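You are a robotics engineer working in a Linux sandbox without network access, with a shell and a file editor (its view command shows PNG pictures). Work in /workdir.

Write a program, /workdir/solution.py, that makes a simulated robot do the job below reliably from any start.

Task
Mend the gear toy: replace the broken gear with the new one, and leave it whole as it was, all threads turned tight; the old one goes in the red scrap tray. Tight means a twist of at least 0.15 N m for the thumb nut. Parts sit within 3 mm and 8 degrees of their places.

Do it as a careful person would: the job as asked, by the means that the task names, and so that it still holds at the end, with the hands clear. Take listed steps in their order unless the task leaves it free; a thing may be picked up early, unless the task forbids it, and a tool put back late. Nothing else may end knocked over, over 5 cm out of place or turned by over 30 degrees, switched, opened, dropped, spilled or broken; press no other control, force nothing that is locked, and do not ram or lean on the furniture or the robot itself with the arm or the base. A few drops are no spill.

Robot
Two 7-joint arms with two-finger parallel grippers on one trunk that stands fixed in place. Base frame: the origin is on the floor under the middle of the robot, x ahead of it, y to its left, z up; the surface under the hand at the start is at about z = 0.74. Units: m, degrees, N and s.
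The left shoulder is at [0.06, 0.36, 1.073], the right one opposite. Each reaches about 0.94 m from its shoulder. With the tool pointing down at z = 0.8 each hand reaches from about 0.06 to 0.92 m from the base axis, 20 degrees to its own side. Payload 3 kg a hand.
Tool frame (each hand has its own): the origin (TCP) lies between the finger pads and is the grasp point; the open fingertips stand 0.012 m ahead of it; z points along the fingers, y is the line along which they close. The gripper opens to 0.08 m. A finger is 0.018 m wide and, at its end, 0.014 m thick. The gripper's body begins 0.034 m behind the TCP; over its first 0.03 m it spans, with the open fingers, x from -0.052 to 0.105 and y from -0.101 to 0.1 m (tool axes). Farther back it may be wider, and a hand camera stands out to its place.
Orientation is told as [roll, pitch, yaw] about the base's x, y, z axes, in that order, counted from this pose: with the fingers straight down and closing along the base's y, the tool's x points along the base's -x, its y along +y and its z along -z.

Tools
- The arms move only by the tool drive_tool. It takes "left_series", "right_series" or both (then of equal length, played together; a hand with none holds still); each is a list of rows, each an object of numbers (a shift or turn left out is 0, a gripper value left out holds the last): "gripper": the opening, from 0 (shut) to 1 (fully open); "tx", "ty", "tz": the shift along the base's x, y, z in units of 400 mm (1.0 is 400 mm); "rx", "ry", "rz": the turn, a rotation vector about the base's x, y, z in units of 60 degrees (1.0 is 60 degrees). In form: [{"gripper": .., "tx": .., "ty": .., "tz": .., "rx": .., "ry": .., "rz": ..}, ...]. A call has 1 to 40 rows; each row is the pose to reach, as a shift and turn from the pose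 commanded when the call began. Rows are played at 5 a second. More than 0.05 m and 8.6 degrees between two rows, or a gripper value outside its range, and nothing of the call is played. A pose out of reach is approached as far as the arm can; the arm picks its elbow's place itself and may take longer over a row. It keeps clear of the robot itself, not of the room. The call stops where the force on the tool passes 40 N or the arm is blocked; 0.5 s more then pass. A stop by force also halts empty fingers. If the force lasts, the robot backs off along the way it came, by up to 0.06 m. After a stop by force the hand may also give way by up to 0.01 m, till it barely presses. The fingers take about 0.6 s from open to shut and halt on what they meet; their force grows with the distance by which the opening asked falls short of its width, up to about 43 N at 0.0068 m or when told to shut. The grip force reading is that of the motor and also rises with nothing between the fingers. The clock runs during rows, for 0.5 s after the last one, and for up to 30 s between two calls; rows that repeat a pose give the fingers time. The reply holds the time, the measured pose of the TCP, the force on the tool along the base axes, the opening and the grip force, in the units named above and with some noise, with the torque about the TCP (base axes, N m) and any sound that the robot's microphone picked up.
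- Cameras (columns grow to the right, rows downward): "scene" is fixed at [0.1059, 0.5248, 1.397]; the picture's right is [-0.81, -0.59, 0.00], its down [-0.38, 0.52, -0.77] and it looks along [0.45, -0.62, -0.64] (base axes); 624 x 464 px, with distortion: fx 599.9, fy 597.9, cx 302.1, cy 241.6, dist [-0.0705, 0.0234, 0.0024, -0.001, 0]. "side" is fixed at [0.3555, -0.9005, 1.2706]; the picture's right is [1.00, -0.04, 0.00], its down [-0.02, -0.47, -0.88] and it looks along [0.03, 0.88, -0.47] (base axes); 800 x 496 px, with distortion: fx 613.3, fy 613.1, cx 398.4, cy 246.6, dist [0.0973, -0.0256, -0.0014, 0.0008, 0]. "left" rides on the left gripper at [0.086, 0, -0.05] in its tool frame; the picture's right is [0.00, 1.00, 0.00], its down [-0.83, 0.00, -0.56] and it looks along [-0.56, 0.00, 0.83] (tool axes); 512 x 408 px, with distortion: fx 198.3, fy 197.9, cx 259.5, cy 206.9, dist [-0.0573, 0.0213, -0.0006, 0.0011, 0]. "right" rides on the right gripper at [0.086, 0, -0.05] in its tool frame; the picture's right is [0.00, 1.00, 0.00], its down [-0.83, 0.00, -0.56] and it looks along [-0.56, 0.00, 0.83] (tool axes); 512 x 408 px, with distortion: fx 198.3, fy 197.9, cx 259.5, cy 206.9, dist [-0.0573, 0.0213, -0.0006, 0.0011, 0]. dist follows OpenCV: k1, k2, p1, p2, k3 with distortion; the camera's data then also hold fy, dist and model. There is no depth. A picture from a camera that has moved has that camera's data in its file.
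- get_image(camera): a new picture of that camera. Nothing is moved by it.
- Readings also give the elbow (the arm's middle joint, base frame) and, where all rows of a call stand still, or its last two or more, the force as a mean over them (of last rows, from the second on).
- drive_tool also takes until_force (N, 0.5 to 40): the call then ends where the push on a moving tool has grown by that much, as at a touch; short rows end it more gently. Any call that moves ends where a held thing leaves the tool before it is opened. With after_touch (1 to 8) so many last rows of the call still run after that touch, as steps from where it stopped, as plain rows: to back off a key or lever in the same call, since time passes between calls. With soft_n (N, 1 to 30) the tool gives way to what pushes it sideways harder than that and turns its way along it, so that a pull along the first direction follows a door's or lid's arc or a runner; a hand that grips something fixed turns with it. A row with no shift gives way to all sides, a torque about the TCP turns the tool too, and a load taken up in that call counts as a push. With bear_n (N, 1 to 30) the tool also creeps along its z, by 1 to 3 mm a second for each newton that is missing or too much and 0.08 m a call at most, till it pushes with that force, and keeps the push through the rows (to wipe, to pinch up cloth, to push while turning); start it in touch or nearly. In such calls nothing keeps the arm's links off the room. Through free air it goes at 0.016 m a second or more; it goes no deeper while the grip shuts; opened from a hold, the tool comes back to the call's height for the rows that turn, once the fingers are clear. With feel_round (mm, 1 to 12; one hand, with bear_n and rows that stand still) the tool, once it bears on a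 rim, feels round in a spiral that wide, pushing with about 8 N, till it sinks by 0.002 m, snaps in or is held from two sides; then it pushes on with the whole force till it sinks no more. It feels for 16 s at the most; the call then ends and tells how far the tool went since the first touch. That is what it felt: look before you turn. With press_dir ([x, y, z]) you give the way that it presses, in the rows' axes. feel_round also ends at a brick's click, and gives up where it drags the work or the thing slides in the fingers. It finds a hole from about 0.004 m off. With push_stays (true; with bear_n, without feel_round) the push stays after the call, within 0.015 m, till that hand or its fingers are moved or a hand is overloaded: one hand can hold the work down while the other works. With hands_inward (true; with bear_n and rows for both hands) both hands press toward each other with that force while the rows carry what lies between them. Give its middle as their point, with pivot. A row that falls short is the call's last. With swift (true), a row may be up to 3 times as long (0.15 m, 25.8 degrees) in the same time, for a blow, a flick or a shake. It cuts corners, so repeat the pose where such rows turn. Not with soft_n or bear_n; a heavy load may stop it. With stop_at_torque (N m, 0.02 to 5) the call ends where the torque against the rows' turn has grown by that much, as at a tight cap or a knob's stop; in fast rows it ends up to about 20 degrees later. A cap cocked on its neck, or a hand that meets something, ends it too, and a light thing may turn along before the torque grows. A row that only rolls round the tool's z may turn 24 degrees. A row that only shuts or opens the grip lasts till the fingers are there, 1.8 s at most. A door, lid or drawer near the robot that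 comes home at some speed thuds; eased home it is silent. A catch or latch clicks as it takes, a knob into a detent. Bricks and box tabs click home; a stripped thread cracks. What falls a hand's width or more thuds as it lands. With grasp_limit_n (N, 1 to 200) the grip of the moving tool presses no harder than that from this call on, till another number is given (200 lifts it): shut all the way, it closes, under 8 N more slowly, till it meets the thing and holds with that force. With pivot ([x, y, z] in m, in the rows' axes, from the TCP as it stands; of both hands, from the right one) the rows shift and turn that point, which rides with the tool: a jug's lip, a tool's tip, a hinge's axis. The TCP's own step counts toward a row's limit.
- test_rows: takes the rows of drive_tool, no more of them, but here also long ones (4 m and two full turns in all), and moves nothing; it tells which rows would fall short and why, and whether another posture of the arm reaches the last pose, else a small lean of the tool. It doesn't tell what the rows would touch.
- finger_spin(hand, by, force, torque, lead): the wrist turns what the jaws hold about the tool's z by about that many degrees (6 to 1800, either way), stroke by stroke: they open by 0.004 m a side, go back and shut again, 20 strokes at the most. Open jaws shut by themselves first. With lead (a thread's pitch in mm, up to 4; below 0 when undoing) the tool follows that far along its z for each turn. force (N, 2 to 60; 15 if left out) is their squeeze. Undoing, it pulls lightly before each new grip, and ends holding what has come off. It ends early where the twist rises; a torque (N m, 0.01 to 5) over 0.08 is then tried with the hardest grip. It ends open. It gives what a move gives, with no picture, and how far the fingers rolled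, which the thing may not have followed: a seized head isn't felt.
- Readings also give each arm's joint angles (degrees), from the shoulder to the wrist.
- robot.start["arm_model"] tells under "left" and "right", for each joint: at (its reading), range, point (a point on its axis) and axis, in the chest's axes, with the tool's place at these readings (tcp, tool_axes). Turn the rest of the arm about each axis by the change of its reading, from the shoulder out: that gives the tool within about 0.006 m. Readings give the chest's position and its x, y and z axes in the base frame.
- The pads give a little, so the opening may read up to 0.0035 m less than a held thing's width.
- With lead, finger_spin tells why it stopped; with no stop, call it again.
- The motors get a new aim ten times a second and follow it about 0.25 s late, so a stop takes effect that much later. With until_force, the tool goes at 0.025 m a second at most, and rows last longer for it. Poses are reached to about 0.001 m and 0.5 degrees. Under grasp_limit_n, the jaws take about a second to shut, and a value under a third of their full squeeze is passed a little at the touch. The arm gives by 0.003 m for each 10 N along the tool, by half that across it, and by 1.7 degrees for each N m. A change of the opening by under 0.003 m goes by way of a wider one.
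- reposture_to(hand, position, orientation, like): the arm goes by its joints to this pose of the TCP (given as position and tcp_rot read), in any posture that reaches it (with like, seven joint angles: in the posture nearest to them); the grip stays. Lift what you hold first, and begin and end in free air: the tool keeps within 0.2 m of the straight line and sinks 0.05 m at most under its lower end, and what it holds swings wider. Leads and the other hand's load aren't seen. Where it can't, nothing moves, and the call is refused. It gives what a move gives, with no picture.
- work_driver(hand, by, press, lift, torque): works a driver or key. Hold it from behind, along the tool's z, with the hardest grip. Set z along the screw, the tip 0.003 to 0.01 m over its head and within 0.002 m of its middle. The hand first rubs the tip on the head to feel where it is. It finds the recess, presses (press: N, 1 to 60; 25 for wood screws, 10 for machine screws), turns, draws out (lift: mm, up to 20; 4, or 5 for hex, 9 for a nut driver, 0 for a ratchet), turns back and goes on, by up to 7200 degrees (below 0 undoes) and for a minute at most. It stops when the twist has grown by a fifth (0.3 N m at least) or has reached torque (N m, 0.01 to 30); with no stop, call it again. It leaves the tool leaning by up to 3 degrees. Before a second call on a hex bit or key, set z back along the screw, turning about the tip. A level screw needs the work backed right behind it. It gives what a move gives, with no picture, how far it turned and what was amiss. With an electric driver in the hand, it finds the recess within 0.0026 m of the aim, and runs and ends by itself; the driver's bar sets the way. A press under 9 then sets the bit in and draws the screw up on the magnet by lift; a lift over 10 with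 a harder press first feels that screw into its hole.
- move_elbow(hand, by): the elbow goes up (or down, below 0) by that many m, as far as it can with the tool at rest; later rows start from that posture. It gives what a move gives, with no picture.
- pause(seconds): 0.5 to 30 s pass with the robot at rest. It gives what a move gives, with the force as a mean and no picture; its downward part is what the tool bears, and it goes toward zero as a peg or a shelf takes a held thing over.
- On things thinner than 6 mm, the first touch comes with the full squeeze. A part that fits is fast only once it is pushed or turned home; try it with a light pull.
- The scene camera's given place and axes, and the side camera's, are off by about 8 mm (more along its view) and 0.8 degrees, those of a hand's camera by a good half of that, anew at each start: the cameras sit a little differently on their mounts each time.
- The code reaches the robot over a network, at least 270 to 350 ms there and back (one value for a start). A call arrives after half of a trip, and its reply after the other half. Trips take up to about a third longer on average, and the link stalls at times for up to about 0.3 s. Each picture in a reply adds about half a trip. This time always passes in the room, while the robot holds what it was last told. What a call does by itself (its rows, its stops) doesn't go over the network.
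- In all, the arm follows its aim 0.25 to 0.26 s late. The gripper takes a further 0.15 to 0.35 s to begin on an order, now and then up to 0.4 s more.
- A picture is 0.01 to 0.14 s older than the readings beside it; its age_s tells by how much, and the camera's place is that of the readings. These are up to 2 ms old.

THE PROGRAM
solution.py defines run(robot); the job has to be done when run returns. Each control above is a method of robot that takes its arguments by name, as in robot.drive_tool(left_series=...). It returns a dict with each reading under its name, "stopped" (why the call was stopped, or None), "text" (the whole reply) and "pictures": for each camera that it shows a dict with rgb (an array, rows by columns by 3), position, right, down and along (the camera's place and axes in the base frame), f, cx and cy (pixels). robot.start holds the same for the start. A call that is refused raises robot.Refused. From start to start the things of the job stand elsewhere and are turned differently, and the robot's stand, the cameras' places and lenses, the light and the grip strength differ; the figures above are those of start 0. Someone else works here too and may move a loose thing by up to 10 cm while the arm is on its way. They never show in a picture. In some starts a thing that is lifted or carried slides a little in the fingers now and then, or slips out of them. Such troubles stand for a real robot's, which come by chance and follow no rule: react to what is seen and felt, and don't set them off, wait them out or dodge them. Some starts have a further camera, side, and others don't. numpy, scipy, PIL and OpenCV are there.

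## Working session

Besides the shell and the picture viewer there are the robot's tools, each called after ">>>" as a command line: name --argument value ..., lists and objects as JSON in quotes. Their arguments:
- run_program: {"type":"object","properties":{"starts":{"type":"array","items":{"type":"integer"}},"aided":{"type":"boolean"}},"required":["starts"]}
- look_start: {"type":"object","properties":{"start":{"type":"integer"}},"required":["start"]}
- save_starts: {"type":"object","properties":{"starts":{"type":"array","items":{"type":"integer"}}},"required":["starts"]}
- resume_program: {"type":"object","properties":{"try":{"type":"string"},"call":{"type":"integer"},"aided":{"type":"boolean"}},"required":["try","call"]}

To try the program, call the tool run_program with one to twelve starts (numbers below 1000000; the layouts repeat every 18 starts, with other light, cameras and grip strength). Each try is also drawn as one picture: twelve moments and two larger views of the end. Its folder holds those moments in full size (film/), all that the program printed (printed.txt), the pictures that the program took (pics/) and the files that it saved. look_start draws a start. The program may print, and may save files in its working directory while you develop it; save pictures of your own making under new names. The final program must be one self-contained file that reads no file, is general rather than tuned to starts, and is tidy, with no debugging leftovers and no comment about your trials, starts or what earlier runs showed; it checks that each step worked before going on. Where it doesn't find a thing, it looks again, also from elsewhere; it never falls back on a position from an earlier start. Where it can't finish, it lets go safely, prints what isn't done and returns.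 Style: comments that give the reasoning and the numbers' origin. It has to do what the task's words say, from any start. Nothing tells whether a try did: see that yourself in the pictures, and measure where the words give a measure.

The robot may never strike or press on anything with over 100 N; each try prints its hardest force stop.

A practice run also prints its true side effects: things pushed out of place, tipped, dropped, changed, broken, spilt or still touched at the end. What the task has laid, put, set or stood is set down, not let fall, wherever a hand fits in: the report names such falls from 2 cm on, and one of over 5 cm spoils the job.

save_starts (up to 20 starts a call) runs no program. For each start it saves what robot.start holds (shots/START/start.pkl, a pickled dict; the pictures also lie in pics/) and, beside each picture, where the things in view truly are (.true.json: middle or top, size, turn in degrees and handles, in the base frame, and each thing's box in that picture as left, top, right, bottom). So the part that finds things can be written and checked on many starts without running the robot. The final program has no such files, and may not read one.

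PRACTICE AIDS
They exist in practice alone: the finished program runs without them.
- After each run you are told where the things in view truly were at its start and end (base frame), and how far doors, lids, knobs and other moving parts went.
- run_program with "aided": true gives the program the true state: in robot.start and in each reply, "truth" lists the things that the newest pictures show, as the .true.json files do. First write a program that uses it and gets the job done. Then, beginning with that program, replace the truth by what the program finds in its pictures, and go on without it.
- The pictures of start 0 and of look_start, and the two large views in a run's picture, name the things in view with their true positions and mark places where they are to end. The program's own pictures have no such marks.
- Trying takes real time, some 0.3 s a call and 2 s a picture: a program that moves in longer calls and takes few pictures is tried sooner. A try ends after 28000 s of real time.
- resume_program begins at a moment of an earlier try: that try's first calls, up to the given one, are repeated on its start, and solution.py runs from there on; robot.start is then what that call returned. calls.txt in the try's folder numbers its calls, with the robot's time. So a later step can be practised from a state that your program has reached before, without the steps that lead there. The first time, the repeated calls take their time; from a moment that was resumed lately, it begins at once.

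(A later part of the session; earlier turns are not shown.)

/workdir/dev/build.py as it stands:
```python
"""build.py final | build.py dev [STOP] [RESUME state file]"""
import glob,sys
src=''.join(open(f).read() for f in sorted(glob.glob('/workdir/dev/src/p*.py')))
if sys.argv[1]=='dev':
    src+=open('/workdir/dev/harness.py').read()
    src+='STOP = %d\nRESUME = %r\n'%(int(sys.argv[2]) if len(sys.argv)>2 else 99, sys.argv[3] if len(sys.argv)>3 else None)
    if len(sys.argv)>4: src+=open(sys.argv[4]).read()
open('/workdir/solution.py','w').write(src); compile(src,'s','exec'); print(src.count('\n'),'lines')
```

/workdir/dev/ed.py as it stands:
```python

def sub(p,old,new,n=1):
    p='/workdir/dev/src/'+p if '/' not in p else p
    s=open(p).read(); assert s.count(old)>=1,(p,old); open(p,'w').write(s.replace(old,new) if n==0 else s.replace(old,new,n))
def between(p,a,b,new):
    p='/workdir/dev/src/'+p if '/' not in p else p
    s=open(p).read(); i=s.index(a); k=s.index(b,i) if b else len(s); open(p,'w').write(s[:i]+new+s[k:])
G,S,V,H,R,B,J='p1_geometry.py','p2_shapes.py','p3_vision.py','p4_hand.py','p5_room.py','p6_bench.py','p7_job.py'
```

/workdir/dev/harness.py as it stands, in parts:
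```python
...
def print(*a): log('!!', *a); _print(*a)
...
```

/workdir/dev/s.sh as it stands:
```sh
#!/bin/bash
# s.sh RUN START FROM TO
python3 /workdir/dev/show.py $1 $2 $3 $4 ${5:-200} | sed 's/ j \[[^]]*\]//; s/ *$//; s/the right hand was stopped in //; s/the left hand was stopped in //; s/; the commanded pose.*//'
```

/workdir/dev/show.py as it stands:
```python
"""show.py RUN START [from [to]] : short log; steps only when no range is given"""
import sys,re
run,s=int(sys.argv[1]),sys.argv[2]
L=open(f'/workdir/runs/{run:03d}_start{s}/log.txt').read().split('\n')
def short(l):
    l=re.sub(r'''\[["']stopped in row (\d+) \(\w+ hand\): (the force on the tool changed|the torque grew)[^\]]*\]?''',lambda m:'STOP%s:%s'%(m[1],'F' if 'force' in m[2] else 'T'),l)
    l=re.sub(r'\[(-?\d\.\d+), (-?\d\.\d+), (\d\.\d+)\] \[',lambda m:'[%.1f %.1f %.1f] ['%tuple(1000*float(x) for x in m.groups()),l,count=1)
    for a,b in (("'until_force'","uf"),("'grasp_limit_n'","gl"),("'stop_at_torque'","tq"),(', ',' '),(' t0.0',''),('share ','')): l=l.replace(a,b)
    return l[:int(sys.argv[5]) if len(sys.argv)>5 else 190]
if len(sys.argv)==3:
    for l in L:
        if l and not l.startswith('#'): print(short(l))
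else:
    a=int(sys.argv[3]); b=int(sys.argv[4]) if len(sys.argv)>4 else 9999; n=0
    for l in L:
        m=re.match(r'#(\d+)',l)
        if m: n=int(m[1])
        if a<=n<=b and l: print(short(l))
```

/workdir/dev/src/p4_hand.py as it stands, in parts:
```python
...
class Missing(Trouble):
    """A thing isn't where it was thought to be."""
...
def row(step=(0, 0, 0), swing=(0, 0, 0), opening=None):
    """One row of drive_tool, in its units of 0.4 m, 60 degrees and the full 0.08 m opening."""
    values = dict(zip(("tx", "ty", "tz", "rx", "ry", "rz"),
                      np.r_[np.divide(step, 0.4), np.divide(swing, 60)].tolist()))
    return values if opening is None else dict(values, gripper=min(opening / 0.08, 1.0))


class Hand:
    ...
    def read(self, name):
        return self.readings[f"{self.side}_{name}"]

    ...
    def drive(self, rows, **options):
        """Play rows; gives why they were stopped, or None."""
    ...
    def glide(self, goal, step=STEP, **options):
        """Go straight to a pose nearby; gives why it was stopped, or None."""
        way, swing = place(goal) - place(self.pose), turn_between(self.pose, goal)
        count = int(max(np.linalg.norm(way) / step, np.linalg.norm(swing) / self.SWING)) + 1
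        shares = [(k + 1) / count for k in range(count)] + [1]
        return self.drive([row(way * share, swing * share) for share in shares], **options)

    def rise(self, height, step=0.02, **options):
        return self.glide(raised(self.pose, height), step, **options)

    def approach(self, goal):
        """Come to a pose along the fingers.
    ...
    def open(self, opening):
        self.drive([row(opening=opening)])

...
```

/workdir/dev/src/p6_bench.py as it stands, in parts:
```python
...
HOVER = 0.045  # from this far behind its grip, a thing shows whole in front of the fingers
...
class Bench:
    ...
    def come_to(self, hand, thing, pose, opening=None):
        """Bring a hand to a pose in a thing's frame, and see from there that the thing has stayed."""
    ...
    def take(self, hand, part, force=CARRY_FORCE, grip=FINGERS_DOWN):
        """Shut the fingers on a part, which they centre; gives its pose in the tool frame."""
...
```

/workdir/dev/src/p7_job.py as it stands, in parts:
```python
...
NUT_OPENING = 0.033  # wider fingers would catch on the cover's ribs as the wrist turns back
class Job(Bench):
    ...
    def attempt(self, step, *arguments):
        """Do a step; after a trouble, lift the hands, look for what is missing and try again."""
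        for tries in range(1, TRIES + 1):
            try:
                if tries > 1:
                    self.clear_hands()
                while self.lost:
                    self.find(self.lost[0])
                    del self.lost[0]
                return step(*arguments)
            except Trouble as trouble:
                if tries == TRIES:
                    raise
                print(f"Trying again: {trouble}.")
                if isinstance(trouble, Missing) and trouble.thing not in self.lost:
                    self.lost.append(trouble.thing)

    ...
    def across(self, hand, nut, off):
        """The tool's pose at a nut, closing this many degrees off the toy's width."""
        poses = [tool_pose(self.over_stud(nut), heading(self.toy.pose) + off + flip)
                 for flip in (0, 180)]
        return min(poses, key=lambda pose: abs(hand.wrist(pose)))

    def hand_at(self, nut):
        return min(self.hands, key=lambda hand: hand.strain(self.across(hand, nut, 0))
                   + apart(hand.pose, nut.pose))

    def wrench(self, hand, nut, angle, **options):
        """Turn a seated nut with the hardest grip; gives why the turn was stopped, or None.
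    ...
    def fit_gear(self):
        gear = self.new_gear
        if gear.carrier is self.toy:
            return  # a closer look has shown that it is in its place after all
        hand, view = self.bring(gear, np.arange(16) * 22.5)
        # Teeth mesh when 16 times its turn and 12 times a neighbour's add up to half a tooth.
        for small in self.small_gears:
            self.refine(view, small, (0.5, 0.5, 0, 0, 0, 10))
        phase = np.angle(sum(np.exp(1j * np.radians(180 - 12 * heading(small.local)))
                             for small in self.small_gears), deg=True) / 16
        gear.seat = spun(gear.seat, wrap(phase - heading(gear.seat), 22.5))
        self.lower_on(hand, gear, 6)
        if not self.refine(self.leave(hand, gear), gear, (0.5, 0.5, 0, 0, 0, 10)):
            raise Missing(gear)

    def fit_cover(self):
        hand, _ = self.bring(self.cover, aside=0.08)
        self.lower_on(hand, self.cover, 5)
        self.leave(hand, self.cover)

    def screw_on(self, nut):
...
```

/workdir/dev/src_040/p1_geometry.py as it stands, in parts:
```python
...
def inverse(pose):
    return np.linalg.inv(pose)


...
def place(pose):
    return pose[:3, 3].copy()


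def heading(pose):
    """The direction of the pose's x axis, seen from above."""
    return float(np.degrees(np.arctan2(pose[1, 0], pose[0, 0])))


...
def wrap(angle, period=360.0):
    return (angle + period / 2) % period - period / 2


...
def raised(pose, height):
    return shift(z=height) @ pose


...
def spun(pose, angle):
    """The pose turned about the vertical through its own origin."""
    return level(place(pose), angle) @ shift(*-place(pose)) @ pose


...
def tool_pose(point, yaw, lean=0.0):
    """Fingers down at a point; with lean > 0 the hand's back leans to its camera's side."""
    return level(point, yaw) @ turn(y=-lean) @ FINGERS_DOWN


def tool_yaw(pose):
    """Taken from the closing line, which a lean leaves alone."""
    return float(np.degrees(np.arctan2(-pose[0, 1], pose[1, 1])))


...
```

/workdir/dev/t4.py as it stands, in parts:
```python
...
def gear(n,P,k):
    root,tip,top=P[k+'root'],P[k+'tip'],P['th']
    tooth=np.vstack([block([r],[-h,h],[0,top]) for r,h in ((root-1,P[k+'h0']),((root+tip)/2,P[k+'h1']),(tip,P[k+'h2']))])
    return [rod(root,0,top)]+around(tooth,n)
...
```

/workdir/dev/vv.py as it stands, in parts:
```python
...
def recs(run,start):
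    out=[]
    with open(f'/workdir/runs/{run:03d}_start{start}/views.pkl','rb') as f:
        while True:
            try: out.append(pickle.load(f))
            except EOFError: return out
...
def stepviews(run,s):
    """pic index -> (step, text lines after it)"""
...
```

```bash
cd /workdir; cat > /tmp/a.py <<'EOF'
exec(open('/workdir/dev/vv.py').read())
for s in (18,21,22,24,26,28,29,30,31,34,35):
    sv=stepviews(41,s); out=[];last=None
    for i,r in enumerate(recs(41,s)):
        T={t['name']:t['yaw'] for t in r['truth'] or []}
        if all(k in T for k in('crank gear','flower gear','gear toy base')):
            c=(round(wrap(T['crank gear']-T['gear toy base']-15)),round(wrap(T['flower gear']-T['gear toy base']-15)))
            if last is None or max(abs(c[0]-last[0]),abs(c[1]-last[1]))>1: out.append('s%d/p%d:%s'%(sv[i][0],i,c)); last=c
    print(s,' '.join(out))
EOF
python3 /tmp/a.py; python3 dev/show.py 41 31 | grep -A12 "^== 7" | cut -c1-170 | tail -10
```

```text
18 s0/p0:(0, 0)
21 s0/p0:(0, 0) s7/p33:(-3, -3) s12/p46:(-3, -6)
22 s0/p0:(0, 0)
24 s0/p0:(0, 0)
26 s0/p0:(0, 0)
28 s0/p0:(0, 0) s11/p42:(-2, -1)
29 s0/p0:(0, 0)
30 s0/p0:(0, 0)
31 s0/p0:(0, 0) s7/p33:(12, 10)
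34 s0/p0:(0, 0)
35 s0/p0:(0, 0) s12/p48:(0, -2)
   hold new gear 0.93 in tool [ 0.5  0.  19.8] was [ 0.1  0.  19.6] turned [-0.   0.5 -0.1] (438.6 -206.0 806.7 y32.3 t0.6) TRUE [0.438 -0.206] y32.0 t0 z[0.806 0.827]
   measure toy True 0.84 (438.2 -204.6 749.0 y-80.1) change (-0.1 -0.2 0.0 y0.0) TRUE [0.438 -0.205] y-80.0 t0 z[0.749 0.805]
   measure crank gear False 0.00 (431.0 -163.2 768.0 y-65.1) change (0.0 0.0 0.0 y0.0) TRUE [0.431 -0.164] y-65.0 t0 z[0.768 0.808]
   measure flower gear True 0.68 (445.4 -245.9 768.0 y-65.3) change (-0.1 0.0 0.0 y-0.2) TRUE [0.445 -0.246] y-65.0 t0 z[0.768 0.808]
   measure toy True 0.62 (438.2 -204.3 749.0 y-80.1) change (-0.3 0.1 0.0 y0.0) TRUE [0.438 -0.205] y-80.0 t0 z[0.749 0.805]
   measure new gear True 0.64 (438.7 -204.0 768.0 y26.0) change (0.6 -0.0 0.0 y-6.5) TRUE [0.439 -0.205] y26.0 t0 z[0.768 0.788]
== 8 put the cover back call 214 real 861 cpu 33
   grip cover right lean part -0 world -0 h 8 w 53 resid 0 awk 0.0
   measure cover True 0.72 (414.5 -438.3 749.0 y-140.5) change (-0.1 0.1 0.0 y0.1) TRUE [0.414 -0.438] y-140.0 t0 z[0.749 0.76]
   hold cover 0.46 in tool [-0.3 -0.3 13.6] was [-0.2  0.  13.4] turned [ 0.2 -0.4 -0.3] (517.0 -189.8 832.7 y-79.7 t0.7) TRUE [0.517 -0.19] y-80.0 t0 z[0.833 0.845]
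```

```bash
cd /workdir; dev/s.sh 41 31 203 214 150 | grep "^#"; echo; for s in 18 21 22 24 25 26 28 29 30 34 35; do python3 dev/show.py 41 $s 0 9999 | awk '/^== 7/{p=1} /^== 8/{p=0} p' | grep -c "bear_n" | tr '\n' ' '; done; echo;  for s in 18 21 22 24 25 26 28 29 30 34 35; do python3 dev/show.py 41 $s 0 9999 | awk '/^== 8/{p=1} p' | grep -c "bear_n" | tr '\n' ' '; done
```

```text
#203 pic32 right
#204 514s r x2 [438.1 -204.7 821.8] [0.3 -0.4 92.5] w 0.0168 F [-0.4 -0.1 0.2] Tz 0.01
#205 516s r x3 [437.3 -203.5 812.7] [0.0 -0.7 92.9] w 0.0168 F [-0.1 -0.4 0.0] Tz -0.02 {uf: 6}
#206 517s r x3 [438.7 -203.9 807.0] [0.0 -0.7 92.4] w 0.0168 F [0.0 0.3 -0.2] Tz 0.0 {uf: 6}
#207 519s r x2 [437.8 -205.1 803.3] [0.0 -0.7 92.4] w 0.0168 F [0.9 -0.7 -0.6] Tz 0.0 {uf: 6}
#208 520s r x2 [438.5 -204.2 804.2] [-0.3 -0.3 92.9] w 0.0168 F [-0.4 -0.2 -0.2] Tz 0.02 {uf: 6}
#209 522s r x12 [438.2 -203.8 794.5] [-0.3 -0.3 92.9] w 0.0165 F [-0.7 -0.3 0.4] Tz 0.01 {uf: 6} STOP7:F
#210 526s r x12 [438.7 -203.8 787.8] [0.0 -0.3 92.8] w 0.0165 F [-3.7 -2.5 4.3] Tz -0.02 {'bear_n': 5}
#211 527s r x4 [438.6 -203.8 787.8] [-0.1 -0.3 92.7] w 0.0165 F [-1.8 -2.0 1.5] Tz 0.01 {uf: 6} STOP3:F
#212 528s r x1 [439.2 -203.2 787.8] [0.0 -0.3 92.7] w 0.0331 F [-0.85 -0.63 0.31] Tz -0.04
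#213 530s r x4 [438.3 -202.7 832.3] [0.0 -0.3 92.7] w 0.0331 F [-0.2 -0.4 0.0] Tz 0.01
#214 pic33 right

0 1 0 1 0 0 0 0 0 0 0 
2 1 3 1 0 1 1 2 1 2 1 
```

```bash
cd /workdir; cat > /tmp/e1.py <<'EOF'
exec(open('/workdir/dev/ed.py').read())
sub(J,'''            raise Missing(gear)

''','''            raise Missing(gear)
        # If it has turned its neighbours, the crank and the flower go on turned with them.
        turned = -16 / 12 * wrap(heading(gear.local) - heading(gear.seat))
        for part in (self.crank, self.flower):
            part.seat = spun(part.seat, turned)

''')
sub(J,'''        except Trouble as trouble:
            print(f"Giving up''','''        except Exception as trouble:  # whatever it is, the hands mustn't stay on the toy
            print(f"Giving up''')
EOF
python3 /tmp/e1.py; cat > dev/x_torque.py <<'EOF'

def HOOK(job, index):
    if index != 11 or place(job.toy.pose)[1] < -0.1: return False
    nut = job.nuts[int(place(job.toy.pose)[0] * 1000) % 2]; hand = job.hand_at(nut)
    job.come_to(hand, job.toy, inverse(job.toy.pose) @ raised(job.across(hand, nut, -25), HOVER), NUT_OPENING)
    start = job.across(hand, nut, -25)
    hand.approach(start); hand.approach(raised(start, -0.005)); job.take(hand, nut, 200)
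    hand.drive([row((0, 0, -0.0025)), row((0, 0, -0.005))]); curve = []
    for k in range(10):
        hand.drive([row(swing=(0, 0, 2))] * 2); curve.append(hand.read('ft_torque')[2])
    print('UNDO', curve)
    hand.drive([row(opening=NUT_OPENING)]); hand.glide(tool_pose(place(start), tool_yaw(hand.pose)))
    job.wrench(hand, nut, -72, stop_at_torque=0.25); hand.rise(HOVER)
    return False
EOF
python3 dev/build.py dev 99 "" dev/x_torque.py
```

```text
1982 lines
```

>>> run_program --starts '[36,37,38,40,41,43,45,46,47,50,51,52]' --aided true

```text
start 36: the program ran to its end; ended at 2817 s after 1142 calls; force stops 0; side effects: none; picture: runs/042_start36/film.png
truly, at the start (base frame, m): gear toy base middle [0.394, -0.068, 0.777], turned -114.0 degrees; crank gear middle [0.411, -0.029, 0.788], turned -99.0 degrees; flower gear middle [0.377, -0.106, 0.788], turned -99.0 degrees; new gear middle [0.584, -0.402, 0.758], turned -8.0 degrees; gear cover middle [0.394, -0.068, 0.795], turned -114.0 degrees; thumb nut middle [0.428, 0.009, 0.801], turned -114.0 degrees; thumb nut middle [0.359, -0.144, 0.801], turned -114.0 degrees; crank middle [0.409, -0.04, 0.819], turned -99.0 degrees; flower wheel middle [0.376, -0.108, 0.816], turned -99.0 degrees; broken gear middle [0.397, -0.069, 0.778], turned -114.0 degrees; scrap top [0.489, 0.126, 0.753], turned -89.0 degrees; red scrap tray middle [0.489, 0.126, 0.761], turned -89.0 degrees; repair board middle [0.415, -0.145, 0.744], turned -89.0 degrees; tennis ball middle [0.577, 0.412, 0.777], turned 65.0 degrees; gear toy leaflet middle [0.744, 0.001, 0.873], turned -79.0 degrees; white odds dish middle [0.577, 0.412, 0.751], turned -114.0 degrees
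truly, at the end (base frame, m): gear toy base middle [0.428, 0.02, 0.777], turned -119.0 degrees; crank gear middle [0.448, 0.057, 0.788], turned -105.0 degrees; flower gear middle [0.407, -0.017, 0.788], turned -102.0 degrees; new gear middle [0.428, 0.02, 0.778], turned 38.0 degrees; gear cover middle [0.428, 0.019, 0.795], turned -119.0 degrees; thumb nut middle [0.469, 0.093, 0.801], turned -106.0 degrees; thumb nut middle [0.387, -0.053, 0.801], turned -36.0 degrees; crank middle [0.446, 0.046, 0.819], turned -103.0 degrees; flower wheel middle [0.407, -0.019, 0.816], turned -105.0 degrees; broken gear middle [0.535, 0.177, 0.763], turned -93.0 degrees; scrap top [0.531, 0.177, 0.753], turned -93.0 degrees; repair board middle [0.416, -0.146, 0.744], turned -89.0 degrees; red scrap tray middle [0.531, 0.177, 0.761], turned -93.0 degrees; gear toy leaflet middle [0.744, 0.001, 0.873], turned -79.0 degrees; sample pot plant middle [0.874, -0.44, 0.851], turned -90.0 degrees
Trying again: the left hand met something on its way down.
Trying again: the left hand met something on its way down.
Trying again: something slipped out of the left hand.
Trying again: something slipped out of the left hand.
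Trying again: the left hand met something on its way down.
Trying again: the left hand met something on its way down.
Trying again: the left hand met something on its way down.
UNDO [-0.12, -0.11, -0.08, -0.02, -0.12, -0.08, -0.06, -0.05, -0.01, -0.02]
DONE 2817.1 real 4628 cpu 79 mem 246

start 37: the program ran to its end; ended at 955 s after 405 calls; force stops 1, the hardest at 40 N; side effects: none; picture: runs/042_start37/film.png
truly, at the start (base frame, m): gear toy base middle [0.578, -0.124, 0.777], turned -123.0 degrees; crank gear middle [0.601, -0.088, 0.788], turned -108.0 degrees; flower gear middle [0.556, -0.159, 0.788], turned -108.0 degrees; new gear middle [0.673, -0.373, 0.759], turned -139.0 degrees; gear cover middle [0.578, -0.124, 0.795], turned -123.0 degrees; thumb nut middle [0.624, -0.053, 0.801], turned -123.0 degrees; thumb nut middle [0.533, -0.194, 0.801], turned -123.0 degrees; crank middle [0.598, -0.099, 0.819], turned -108.0 degrees; flower wheel middle [0.555, -0.161, 0.816], turned -108.0 degrees; broken gear middle [0.581, -0.125, 0.778], turned -123.0 degrees; scrap top [0.695, 0.162, 0.753], turned -89.0 degrees; repair board middle [0.618, -0.109, 0.744], turned -89.0 degrees; red scrap tray middle [0.695, 0.162, 0.761], turned -89.0 degrees
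truly, at the end (base frame, m): gear toy base middle [0.58, -0.123, 0.777], turned -125.0 degrees; crank gear middle [0.604, -0.089, 0.788], turned -108.0 degrees; flower gear middle [0.556, -0.157, 0.788], turned -109.0 degrees; new gear middle [0.58, -0.123, 0.778], turned -170.0 degrees; gear cover middle [0.58, -0.123, 0.795], turned -125.0 degrees; thumb nut middle [0.628, -0.054, 0.801], turned -149.0 degrees; thumb nut middle [0.533, -0.192, 0.801], turned -154.0 degrees; crank middle [0.601, -0.099, 0.819], turned -108.0 degrees; flower wheel middle [0.556, -0.159, 0.816], turned -110.0 degrees; broken gear middle [0.7, 0.165, 0.763], turned -90.0 degrees; scrap top [0.696, 0.162, 0.753], turned -89.0 degrees; repair board middle [0.619, -0.109, 0.744], turned -89.0 degrees; tennis ball middle [0.676, 0.407, 0.777], turned 58.0 degrees; white odds dish middle [0.676, 0.407, 0.751], turned -121.0 degrees; red scrap tray middle [0.696, 0.162, 0.761], turned -89.0 degrees; gear toy leaflet middle [0.928, -0.127, 0.873], turned -86.0 degrees
Trying again: the crank doesn't come off.
DONE 954.7 real 1880 cpu 49 mem 243

start 38: the program ran to its end; ended at 904 s after 378 calls; force stops 1, the hardest at 40 N; side effects: none; picture: runs/042_start38/film.png
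truly, at the start (base frame, m): gear toy base middle [0.404, -0.146, 0.777], turned -88.0 degrees; crank gear middle [0.403, -0.104, 0.788], turned -73.0 degrees; flower gear middle [0.406, -0.188, 0.788], turned -73.0 degrees; new gear middle [0.522, -0.392, 0.759], turned -175.0 degrees; gear cover middle [0.404, -0.146, 0.795], turned -88.0 degrees; thumb nut middle [0.401, -0.062, 0.801], turned -88.0 degrees; thumb nut middle [0.407, -0.23, 0.801], turned -88.0 degrees; crank middle [0.406, -0.114, 0.819], turned -73.0 degrees; flower wheel middle [0.407, -0.19, 0.816], turned -73.0 degrees; broken gear middle [0.407, -0.146, 0.778], turned -88.0 degrees; scrap top [0.489, 0.107, 0.753], turned -90.0 degrees; gear toy leaflet middle [0.735, -0.187, 0.873], turned -101.0 degrees; red scrap tray middle [0.489, 0.107, 0.761], turned -90.0 degrees; tennis ball middle [0.703, 0.315, 0.777], turned 96.0 degrees; repair board middle [0.408, -0.162, 0.744], turned -90.0 degrees; white odds dish middle [0.703, 0.315, 0.751], turned -83.0 degrees
truly, at the end (base frame, m): gear toy base middle [0.406, -0.147, 0.777], turned -87.0 degrees; crank gear middle [0.405, -0.104, 0.788], turned -72.0 degrees; flower gear middle [0.408, -0.189, 0.788], turned -75.0 degrees; new gear middle [0.406, -0.146, 0.778], turned -132.0 degrees; gear cover middle [0.407, -0.147, 0.795], turned -87.0 degrees; thumb nut middle [0.402, -0.063, 0.801], turned 79.0 degrees; thumb nut middle [0.41, -0.23, 0.801], turned -82.0 degrees; crank middle [0.408, -0.115, 0.819], turned -70.0 degrees; flower wheel middle [0.409, -0.191, 0.816], turned -72.0 degrees; broken gear middle [0.493, 0.11, 0.763], turned -90.0 degrees; scrap top [0.49, 0.107, 0.753], turned -90.0 degrees; repair board middle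 [0.408, -0.162, 0.744], turned -90.0 degrees; red scrap tray middle [0.49, 0.107, 0.761], turned -90.0 degrees; tennis ball middle [0.703, 0.315, 0.777], turned 96.0 degrees; white odds dish middle [0.703, 0.315, 0.751], turned -83.0 degrees; gear toy leaflet middle [0.735, -0.187, 0.873], turned -101.0 degrees
DONE 904.0 real 1801 cpu 56 mem 246

start 40: the program ran to its end; ended at 977 s after 429 calls; force stops 0; side effects: none; picture: runs/042_start40/film.png
truly, at the start (base frame, m): gear toy base middle [0.454, -0.054, 0.777], turned -65.0 degrees; crank gear middle [0.436, -0.016, 0.788], turned -50.0 degrees; flower gear middle [0.472, -0.092, 0.788], turned -50.0 degrees; new gear middle [0.397, -0.242, 0.759], turned 35.0 degrees; gear cover middle [0.454, -0.054, 0.795], turned -65.0 degrees; thumb nut middle [0.419, 0.022, 0.801], turned -65.0 degrees; thumb nut middle [0.49, -0.13, 0.801], turned -65.0 degrees; crank middle [0.443, -0.024, 0.819], turned -50.0 degrees; flower wheel middle [0.473, -0.094, 0.816], turned -50.0 degrees; broken gear middle [0.457, -0.053, 0.778], turned -65.0 degrees; scrap top [0.49, 0.168, 0.753], turned -90.0 degrees; red scrap tray middle [0.49, 0.168, 0.761], turned -90.0 degrees; repair board middle [0.412, -0.102, 0.744], turned -90.0 degrees; gear toy leaflet middle [0.785, 0.014, 0.873], turned -83.0 degrees; sample pot plant middle [0.874, -0.44, 0.851], turned -90.0 degrees; tennis ball middle [0.637, 0.424, 0.777], turned 97.0 degrees
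truly, at the end (base frame, m): gear toy base middle [0.458, -0.052, 0.777], turned -68.0 degrees; crank gear middle [0.442, -0.012, 0.788], turned -53.0 degrees; flower gear middle [0.474, -0.091, 0.788], turned -50.0 degrees; new gear middle [0.458, -0.052, 0.778], turned 21.0 degrees; gear cover middle [0.458, -0.052, 0.795], turned -68.0 degrees; thumb nut middle [0.426, 0.026, 0.801], turned 85.0 degrees; thumb nut middle [0.489, -0.129, 0.801], turned -62.0 degrees; crank middle [0.448, -0.021, 0.819], turned -52.0 degrees; flower wheel middle [0.475, -0.092, 0.816], turned -52.0 degrees; broken gear middle [0.493, 0.169, 0.763], turned -59.0 degrees; scrap top [0.49, 0.169, 0.753], turned -90.0 degrees; repair board middle [0.412, -0.102, 0.744], turned -90.0 degrees; tennis ball middle [0.637, 0.424, 0.777], turned 97.0 degrees; white odds dish middle [0.637, 0.424, 0.751], turned -82.0 degrees; red scrap tray middle [0.49, 0.169, 0.761], turned -90.0 degrees; gear toy leaflet middle [0.785, 0.014, 0.873], turned -83.0 degrees
UNDO [-0.09, -0.05, -0.11, -0.12, -0.05, -0.08, 0.02, -0.1, -0.1, -0.07]
DONE 977.3 real 1959 cpu 52 mem 246

start 41: the program ran to its end; ended at 973 s after 420 calls; force stops 0; side effects: none; picture: runs/042_start41/film.png
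truly, at the start (base frame, m): gear toy base middle [0.467, -0.05, 0.777], turned -99.0 degrees; crank gear middle [0.473, -0.009, 0.788], turned -84.0 degrees; flower gear middle [0.461, -0.092, 0.788], turned -84.0 degrees; new gear middle [0.561, -0.237, 0.759], turned -10.0 degrees; gear cover middle [0.467, -0.05, 0.795], turned -99.0 degrees; thumb nut middle [0.48, 0.033, 0.801], turned -99.0 degrees; thumb nut middle [0.454, -0.133, 0.801], turned -99.0 degrees; crank middle [0.474, -0.019, 0.819], turned -84.0 degrees; flower wheel middle [0.461, -0.094, 0.816], turned -84.0 degrees; broken gear middle [0.47, -0.051, 0.778], turned -99.0 degrees; scrap top [0.394, 0.148, 0.753], turned -34.0 degrees; gear toy leaflet middle [0.778, 0.085, 0.873], turned -100.0 degrees; repair board middle [0.417, -0.016, 0.744], turned -89.0 degrees; red scrap tray middle [0.394, 0.148, 0.761], turned -34.0 degrees
truly, at the end (base frame, m): gear toy base middle [0.468, -0.048, 0.777], turned -98.0 degrees; crank gear middle [0.474, -0.007, 0.788], turned -84.0 degrees; flower gear middle [0.462, -0.09, 0.788], turned -83.0 degrees; new gear middle [0.468, -0.048, 0.778], turned -99.0 degrees; gear cover middle [0.468, -0.047, 0.795], turned -98.0 degrees; thumb nut middle [0.48, 0.035, 0.801], turned -134.0 degrees; thumb nut middle [0.457, -0.131, 0.801], turned -50.0 degrees; crank middle [0.476, -0.017, 0.819], turned -79.0 degrees; flower wheel middle [0.462, -0.092, 0.816], turned -80.0 degrees; broken gear middle [0.398, 0.148, 0.763], turned -93.0 degrees; scrap top [0.394, 0.148, 0.753], turned -34.0 degrees; repair board middle [0.418, -0.016, 0.744], turned -89.0 degrees; tennis ball middle [0.609, 0.492, 0.777], turned 102.0 degrees; white odds dish middle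 [0.609, 0.492, 0.751], turned -77.0 degrees; red scrap tray middle [0.394, 0.148, 0.761], turned -34.0 degrees; gear toy leaflet middle [0.778, 0.085, 0.873], turned -100.0 degrees
Trying again: something slipped out of the left hand.
UNDO [0.02, -0.06, -0.1, -0.07, -0.13, -0.07, -0.05, -0.06, -0.09, -0.03]
Trying again: the flower wheel has been moved.
DONE 972.5 real 1937 cpu 47 mem 246

start 43: the program ran to its end; ended at 986 s after 410 calls; force stops 0; side effects: none; picture: runs/042_start43/film.png
truly, at the start (base frame, m): gear toy base middle [0.394, -0.071, 0.777], turned -74.0 degrees; crank gear middle [0.383, -0.031, 0.788], turned -59.0 degrees; flower gear middle [0.405, -0.112, 0.788], turned -59.0 degrees; new gear middle [0.543, -0.175, 0.759], turned -69.0 degrees; gear cover middle [0.394, -0.071, 0.795], turned -74.0 degrees; thumb nut middle [0.371, 0.01, 0.801], turned -74.0 degrees; thumb nut middle [0.417, -0.152, 0.801], turned -74.0 degrees; crank middle [0.388, -0.04, 0.819], turned -59.0 degrees; flower wheel middle [0.406, -0.113, 0.816], turned -59.0 degrees; broken gear middle [0.397, -0.07, 0.778], turned -74.0 degrees; scrap top [0.478, 0.192, 0.753], turned -89.0 degrees; red scrap tray middle [0.478, 0.192, 0.761], turned -89.0 degrees; gear toy leaflet middle [0.746, 0.038, 0.873], turned -105.0 degrees; tennis ball middle [0.593, 0.441, 0.777], turned 86.0 degrees; repair board middle [0.404, -0.08, 0.744], turned -89.0 degrees; white odds dish middle [0.593, 0.441, 0.751], turned -93.0 degrees
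truly, at the end (base frame, m): gear toy base middle [0.393, -0.07, 0.777], turned -75.0 degrees; crank gear middle [0.381, -0.029, 0.788], turned -62.0 degrees; flower gear middle [0.403, -0.11, 0.788], turned -60.0 degrees; new gear middle [0.392, -0.07, 0.778], turned 15.0 degrees; gear cover middle [0.393, -0.07, 0.795], turned -75.0 degrees; thumb nut middle [0.371, 0.012, 0.801], turned -17.0 degrees; thumb nut middle [0.414, -0.151, 0.801], turned 167.0 degrees; crank middle [0.387, -0.038, 0.819], turned -59.0 degrees; flower wheel middle [0.404, -0.112, 0.816], turned -59.0 degrees; broken gear middle [0.481, 0.192, 0.763], turned -60.0 degrees; scrap top [0.479, 0.191, 0.753], turned -89.0 degrees; repair board middle [0.404, -0.08, 0.744], turned -89.0 degrees; red scrap tray middle [0.479, 0.191, 0.761], turned -89.0 degrees; gear toy leaflet middle [0.746, 0.038, 0.873], turned -105.0 degrees
UNDO [-0.16, -0.13, -0.06, -0.08, -0.04, -0.07, -0.06, 0.03, -0.03, -0.02]
DONE 985.9 real 1935 cpu 63 mem 240

start 45: the program ran to its end; ended at 874 s after 367 calls; force stops 0; side effects: none; picture: runs/042_start45/film.png
truly, at the start (base frame, m): gear toy base middle [0.475, -0.226, 0.777], turned -71.0 degrees; crank gear middle [0.461, -0.187, 0.788], turned -56.0 degrees; flower gear middle [0.489, -0.266, 0.788], turned -56.0 degrees; new gear middle [0.615, -0.181, 0.759], turned 60.0 degrees; gear cover middle [0.475, -0.226, 0.795], turned -71.0 degrees; thumb nut middle [0.447, -0.147, 0.801], turned -71.0 degrees; thumb nut middle [0.502, -0.306, 0.801], turned -71.0 degrees; crank middle [0.467, -0.196, 0.819], turned -56.0 degrees; flower wheel middle [0.49, -0.268, 0.816], turned -56.0 degrees; broken gear middle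 [0.478, -0.225, 0.778], turned -71.0 degrees; scrap top [0.581, 0.022, 0.753], turned -88.0 degrees; red scrap tray middle [0.581, 0.022, 0.761], turned -88.0 degrees; repair board middle [0.508, -0.25, 0.744], turned -88.0 degrees; gear toy leaflet middle [0.854, -0.104, 0.873], turned -74.0 degrees
truly, at the end (base frame, m): gear toy base middle [0.474, -0.227, 0.777], turned -73.0 degrees; crank gear middle [0.462, -0.186, 0.788], turned -59.0 degrees; flower gear middle [0.486, -0.267, 0.788], turned -58.0 degrees; new gear middle [0.474, -0.227, 0.778], turned 62.0 degrees; gear cover middle [0.474, -0.226, 0.795], turned -73.0 degrees; thumb nut middle [0.449, -0.146, 0.801], turned 9.0 degrees; thumb nut middle [0.498, -0.307, 0.801], turned -52.0 degrees; crank middle [0.468, -0.195, 0.819], turned -56.0 degrees; flower wheel middle [0.487, -0.268, 0.816], turned -57.0 degrees; broken gear middle [0.585, 0.025, 0.763], turned -59.0 degrees; scrap top [0.581, 0.021, 0.753], turned -88.0 degrees; repair board middle [0.508, -0.251, 0.744], turned -88.0 degrees; red scrap tray middle [0.581, 0.021, 0.761], turned -88.0 degrees; tennis ball middle [0.751, 0.294, 0.777], turned 67.0 degrees; gear toy leaflet middle [0.854, -0.104, 0.873], turned -74.0 degrees; white odds dish middle [0.751, 0.294, 0.751], turned -112.0 degrees
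DONE 873.7 real 1756 cpu 44 mem 246

start 46: the program ran to its end; ended at 1041 s after 443 calls; force stops 0; side effects: none; picture: runs/042_start46/film.png
truly, at the start (base frame, m): gear toy base middle [0.428, -0.065, 0.777], turned -142.0 degrees; crank gear middle [0.461, -0.04, 0.788], turned -127.0 degrees; flower gear middle [0.395, -0.091, 0.788], turned -127.0 degrees; new gear middle [0.496, -0.321, 0.759], turned -10.0 degrees; gear cover middle [0.428, -0.065, 0.795], turned -142.0 degrees; thumb nut middle [0.494, -0.014, 0.801], turned -142.0 degrees; thumb nut middle [0.361, -0.117, 0.801], turned -142.0 degrees; crank middle [0.455, -0.048, 0.819], turned -127.0 degrees; flower wheel middle [0.393, -0.093, 0.816], turned -127.0 degrees; broken gear middle [0.43, -0.068, 0.778], turned -142.0 degrees; scrap top [0.539, 0.229, 0.753], turned -90.0 degrees; red scrap tray middle [0.539, 0.229, 0.761], turned -90.0 degrees; gear toy leaflet middle [0.735, 0.039, 0.873], turned -91.0 degrees; repair board middle [0.457, -0.04, 0.744], turned -90.0 degrees; tennis ball middle [0.628, 0.483, 0.777], turned 79.0 degrees; white odds dish middle [0.628, 0.483, 0.751], turned -100.0 degrees
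truly, at the end (base frame, m): gear toy base middle [0.433, -0.066, 0.777], turned -143.0 degrees; crank gear middle [0.467, -0.041, 0.788], turned -127.0 degrees; flower gear middle [0.4, -0.092, 0.788], turned -128.0 degrees; new gear middle [0.434, -0.066, 0.778], turned -8.0 degrees; gear cover middle [0.433, -0.066, 0.795], turned -143.0 degrees; thumb nut middle [0.5, -0.015, 0.801], turned 39.0 degrees; thumb nut middle [0.367, -0.117, 0.801], turned -48.0 degrees; crank middle [0.46, -0.049, 0.819], turned -128.0 degrees; flower wheel middle [0.398, -0.093, 0.816], turned -128.0 degrees; broken gear middle [0.544, 0.231, 0.763], turned -61.0 degrees; scrap top [0.539, 0.229, 0.753], turned -90.0 degrees; repair board middle [0.457, -0.04, 0.744], turned -90.0 degrees; tennis ball middle [0.628, 0.483, 0.777], turned 79.0 degrees; white odds dish middle [0.628, 0.483, 0.751], turned -100.0 degrees; gear toy leaflet middle [0.735, 0.039, 0.873], turned -91.0 degrees; red scrap tray middle [0.539, 0.229, 0.761], turned -90.0 degrees
Trying again: the left hand met something on its way down.
UNDO [-0.06, -0.07, -0.01, -0.11, -0.11, -0.13, -0.04, -0.17, -0.06, -0.04]
DONE 1041.1 real 2050 cpu 64 mem 246

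start 47: the program ran to its end; ended at 761 s after 306 calls; force stops 2, the hardest at 42 N; side effects: none; picture: runs/042_start47/film.png
truly, at the start (base frame, m): gear toy base middle [0.369, -0.26, 0.777], turned -83.0 degrees; crank gear middle [0.364, -0.218, 0.788], turned -68.0 degrees; flower gear middle [0.374, -0.302, 0.788], turned -68.0 degrees; new gear middle [0.409, -0.061, 0.759], turned 70.0 degrees; gear cover middle [0.369, -0.26, 0.795], turned -83.0 degrees; thumb nut middle [0.359, -0.177, 0.801], turned -83.0 degrees; thumb nut middle [0.379, -0.343, 0.801], turned -83.0 degrees; crank middle [0.368, -0.228, 0.819], turned -68.0 degrees; flower wheel middle [0.375, -0.304, 0.816], turned -68.0 degrees; broken gear middle [0.372, -0.26, 0.778], turned -83.0 degrees; scrap top [0.523, -0.075, 0.753], turned -113.0 degrees; red scrap tray middle [0.523, -0.075, 0.761], turned -113.0 degrees; repair board middle [0.415, -0.135, 0.744], turned -92.0 degrees; gear toy leaflet middle [0.748, -0.126, 0.873], turned -90.0 degrees
truly, at the end (base frame, m): gear toy base middle [0.358, -0.253, 0.777], turned -87.0 degrees; crank gear middle [0.357, -0.211, 0.788], turned -73.0 degrees; flower gear middle [0.36, -0.295, 0.788], turned -73.0 degrees; new gear middle [0.359, -0.253, 0.778], turned -19.0 degrees; gear cover middle [0.358, -0.253, 0.795], turned -88.0 degrees; thumb nut middle [0.355, -0.169, 0.801], turned -166.0 degrees; thumb nut middle [0.362, -0.337, 0.807], turned 22.0 degrees; crank middle [0.328, -0.085, 0.771], turned -68.0 degrees; flower wheel middle [0.489, -0.488, 0.768], turned -69.0 degrees; broken gear middle [0.526, -0.073, 0.763], turned -52.0 degrees; scrap top [0.523, -0.075, 0.753], turned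 -113.0 degrees; tennis ball middle [0.462, 0.369, 0.777], turned 94.0 degrees; white odds dish middle [0.462, 0.369, 0.751], turned -85.0 degrees; repair board middle [0.415, -0.135, 0.744], turned -92.0 degrees; folded red t-shirt middle [0.578, 0.694, 0.77], turned -89.0 degrees; folded red t-shirt middle [0.582, 0.698, 0.75], turned -91.0 degrees
Trying again: something slipped out of the right hand.
Trying again: the toy is out of the right hand's reach.
Trying again: the toy is out of the right hand's reach.
Trying again: the toy is out of the right hand's reach.
Trying again: the toy is out of the right hand's reach.
Trying again: the toy is out of the right hand's reach.
Trying again: the toy is out of the right hand's reach.
GAVE UP at 10 screw a thumb nut tight the toy is out of the right hand's reach

start 50: the program ran to its end; ended at 1265 s after 517 calls; force stops 2, the hardest at 40 N; side effects: none; picture: runs/042_start50/film.png
truly, at the start (base frame, m): gear toy base middle [0.387, -0.182, 0.777], turned -81.0 degrees; crank gear middle [0.381, -0.14, 0.788], turned -66.0 degrees; flower gear middle [0.394, -0.223, 0.788], turned -66.0 degrees; new gear middle [0.558, -0.459, 0.759], turned 11.0 degrees; gear cover middle [0.387, -0.182, 0.795], turned -81.0 degrees; thumb nut middle [0.374, -0.098, 0.801], turned -81.0 degrees; thumb nut middle [0.4, -0.265, 0.801], turned -81.0 degrees; crank middle [0.385, -0.15, 0.819], turned -66.0 degrees; flower wheel middle [0.394, -0.225, 0.816], turned -66.0 degrees; broken gear middle [0.39, -0.181, 0.778], turned -81.0 degrees; scrap top [0.507, 0.068, 0.753], turned -92.0 degrees; red scrap tray middle [0.507, 0.068, 0.761], turned -92.0 degrees; gear toy leaflet middle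 [0.778, -0.13, 0.873], turned -100.0 degrees; repair board middle [0.419, -0.2, 0.744], turned -92.0 degrees; tennis ball middle [0.552, 0.325, 0.777], turned 84.0 degrees
truly, at the end (base frame, m): gear toy base middle [0.346, -0.16, 0.777], turned -87.0 degrees; crank gear middle [0.344, -0.117, 0.788], turned -77.0 degrees; flower gear middle [0.348, -0.202, 0.788], turned -81.0 degrees; new gear middle [0.347, -0.16, 0.778], turned -14.0 degrees; gear cover middle [0.346, -0.159, 0.795], turned -88.0 degrees; thumb nut middle [0.342, -0.076, 0.801], turned 14.0 degrees; thumb nut middle [0.35, -0.244, 0.801], turned 124.0 degrees; crank middle [0.347, -0.128, 0.819], turned -74.0 degrees; flower wheel middle [0.349, -0.204, 0.816], turned -76.0 degrees; broken gear middle [0.511, 0.071, 0.763], turned -60.0 degrees; repair board middle [0.419, -0.2, 0.744], turned -92.0 degrees; red scrap tray middle [0.507, 0.068, 0.761], turned -92.0 degrees
Trying again: the thumb nut isn't between the fingers.
Trying again: something slipped out of the right hand.
DONE 1264.4 real 2297 cpu 51 mem 244

start 51: the program ran to its end; ended at 933 s after 421 calls; force stops 0; side effects: none; picture: runs/042_start51/film.png
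truly, at the start (base frame, m): gear toy base middle [0.38, -0.089, 0.777], turned -90.0 degrees; crank gear middle [0.38, -0.047, 0.788], turned -75.0 degrees; flower gear middle [0.381, -0.131, 0.788], turned -75.0 degrees; new gear middle [0.494, -0.236, 0.759], turned 116.0 degrees; gear cover middle [0.38, -0.089, 0.795], turned -90.0 degrees; thumb nut middle [0.38, -0.005, 0.801], turned -90.0 degrees; thumb nut middle [0.381, -0.173, 0.801], turned -90.0 degrees; crank middle [0.383, -0.058, 0.819], turned -75.0 degrees; flower wheel middle [0.381, -0.133, 0.816], turned -75.0 degrees; broken gear middle [0.383, -0.089, 0.778], turned -90.0 degrees; scrap top [0.474, 0.161, 0.753], turned -90.0 degrees; red scrap tray middle [0.474, 0.161, 0.761], turned -90.0 degrees; gear toy leaflet middle [0.743, 0.01, 0.873], turned -87.0 degrees; repair board middle [0.396, -0.11, 0.744], turned -90.0 degrees; sample pot plant middle [0.874, -0.44, 0.851], turned -90.0 degrees; tennis ball middle [0.634, 0.42, 0.777], turned 101.0 degrees
truly, at the end (base frame, m): gear toy base middle [0.544, -0.138, 0.777], turned -33.0 degrees; crank gear middle [0.508, -0.116, 0.788], turned -21.0 degrees; flower gear middle [0.579, -0.161, 0.788], turned -21.0 degrees; new gear middle [0.543, -0.138, 0.778], turned -168.0 degrees; gear cover middle [0.543, -0.138, 0.795], turned -33.0 degrees; thumb nut middle [0.473, -0.093, 0.807], turned 98.0 degrees; thumb nut middle [0.568, -0.082, 0.753], turned -66.0 degrees; crank middle [0.491, -0.013, 0.771], turned -179.0 degrees; flower wheel middle [0.464, -0.339, 0.768], turned -75.0 degrees; broken gear middle [0.478, 0.164, 0.763], turned -91.0 degrees; scrap top [0.475, 0.161, 0.753], turned -90.0 degrees; repair board middle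 [0.396, -0.11, 0.744], turned -90.0 degrees; red scrap tray middle [0.475, 0.161, 0.761], turned -90.0 degrees; gear toy leaflet middle [0.744, 0.01, 0.873], turned -86.0 degrees; sample pot plant middle [0.874, -0.44, 0.851], turned -90.0 degrees
Trying again: the left hand met something on its way down.
Trying again: something slipped out of the left hand.
Trying again: something slipped out of the left hand.
Trying again: something slipped out of the left hand.
Trying again: something slipped out of the left hand.
Trying again: something slipped out of the left hand.
Trying again: something slipped out of the left hand.
GAVE UP at 9 screw a thumb nut tight something slipped out of the left hand

start 52: the program ran to its end; ended at 993 s after 420 calls; force stops 0; side effects: none; picture: runs/042_start52/film.png
truly, at the start (base frame, m): gear toy base middle [0.478, 0.022, 0.777], turned -77.0 degrees; crank gear middle [0.469, 0.063, 0.788], turned -62.0 degrees; flower gear middle [0.487, -0.019, 0.788], turned -62.0 degrees; new gear middle [0.488, -0.191, 0.759], turned 45.0 degrees; gear cover middle [0.478, 0.022, 0.795], turned -77.0 degrees; thumb nut middle [0.46, 0.104, 0.801], turned -77.0 degrees; thumb nut middle [0.496, -0.06, 0.801], turned -77.0 degrees; crank middle [0.474, 0.053, 0.819], turned -62.0 degrees; flower wheel middle [0.488, -0.021, 0.816], turned -62.0 degrees; broken gear middle [0.481, 0.022, 0.778], turned -77.0 degrees; scrap top [0.503, 0.238, 0.753], turned -90.0 degrees; red scrap tray middle [0.503, 0.238, 0.761], turned -90.0 degrees; gear toy leaflet middle [0.72, 0.001, 0.873], turned -90.0 degrees; tennis ball middle [0.651, 0.465, 0.777], turned 97.0 degrees; white odds dish middle [0.651, 0.465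, 0.751], turned -82.0 degrees; sample pot plant middle [0.874, -0.34, 0.851], turned -90.0 degrees
truly, at the end (base frame, m): gear toy base middle [0.479, 0.025, 0.777], turned -77.0 degrees; crank gear middle [0.47, 0.066, 0.788], turned -51.0 degrees; flower gear middle [0.487, -0.016, 0.788], turned -51.0 degrees; new gear middle [0.479, 0.025, 0.778], turned -62.0 degrees; gear cover middle [0.478, 0.024, 0.795], turned -78.0 degrees; thumb nut middle [0.46, 0.107, 0.801], turned -127.0 degrees; thumb nut middle [0.497, -0.057, 0.801], turned 87.0 degrees; crank middle [0.476, 0.058, 0.819], turned -52.0 degrees; flower wheel middle [0.489, -0.018, 0.816], turned -54.0 degrees; broken gear middle [0.507, 0.239, 0.763], turned -60.0 degrees; scrap top [0.504, 0.238, 0.753], turned -90.0 degrees; repair board middle [0.423, -0.032, 0.744], turned -90.0 degrees; gear toy leaflet middle [0.72, 0.001, 0.873], turned -90.0 degrees; red scrap tray middle [0.504, 0.238, 0.761], turned -90.0 degrees; sample pot plant middle [0.874, -0.34, 0.851], turned -90.0 degrees
UNDO [-0.11, -0.09, -0.06, -0.06, -0.05, -0.03, -0.04, -0.04, -0.02, -0.02]
DONE 992.5 real 1952 cpu 51 mem 246
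```

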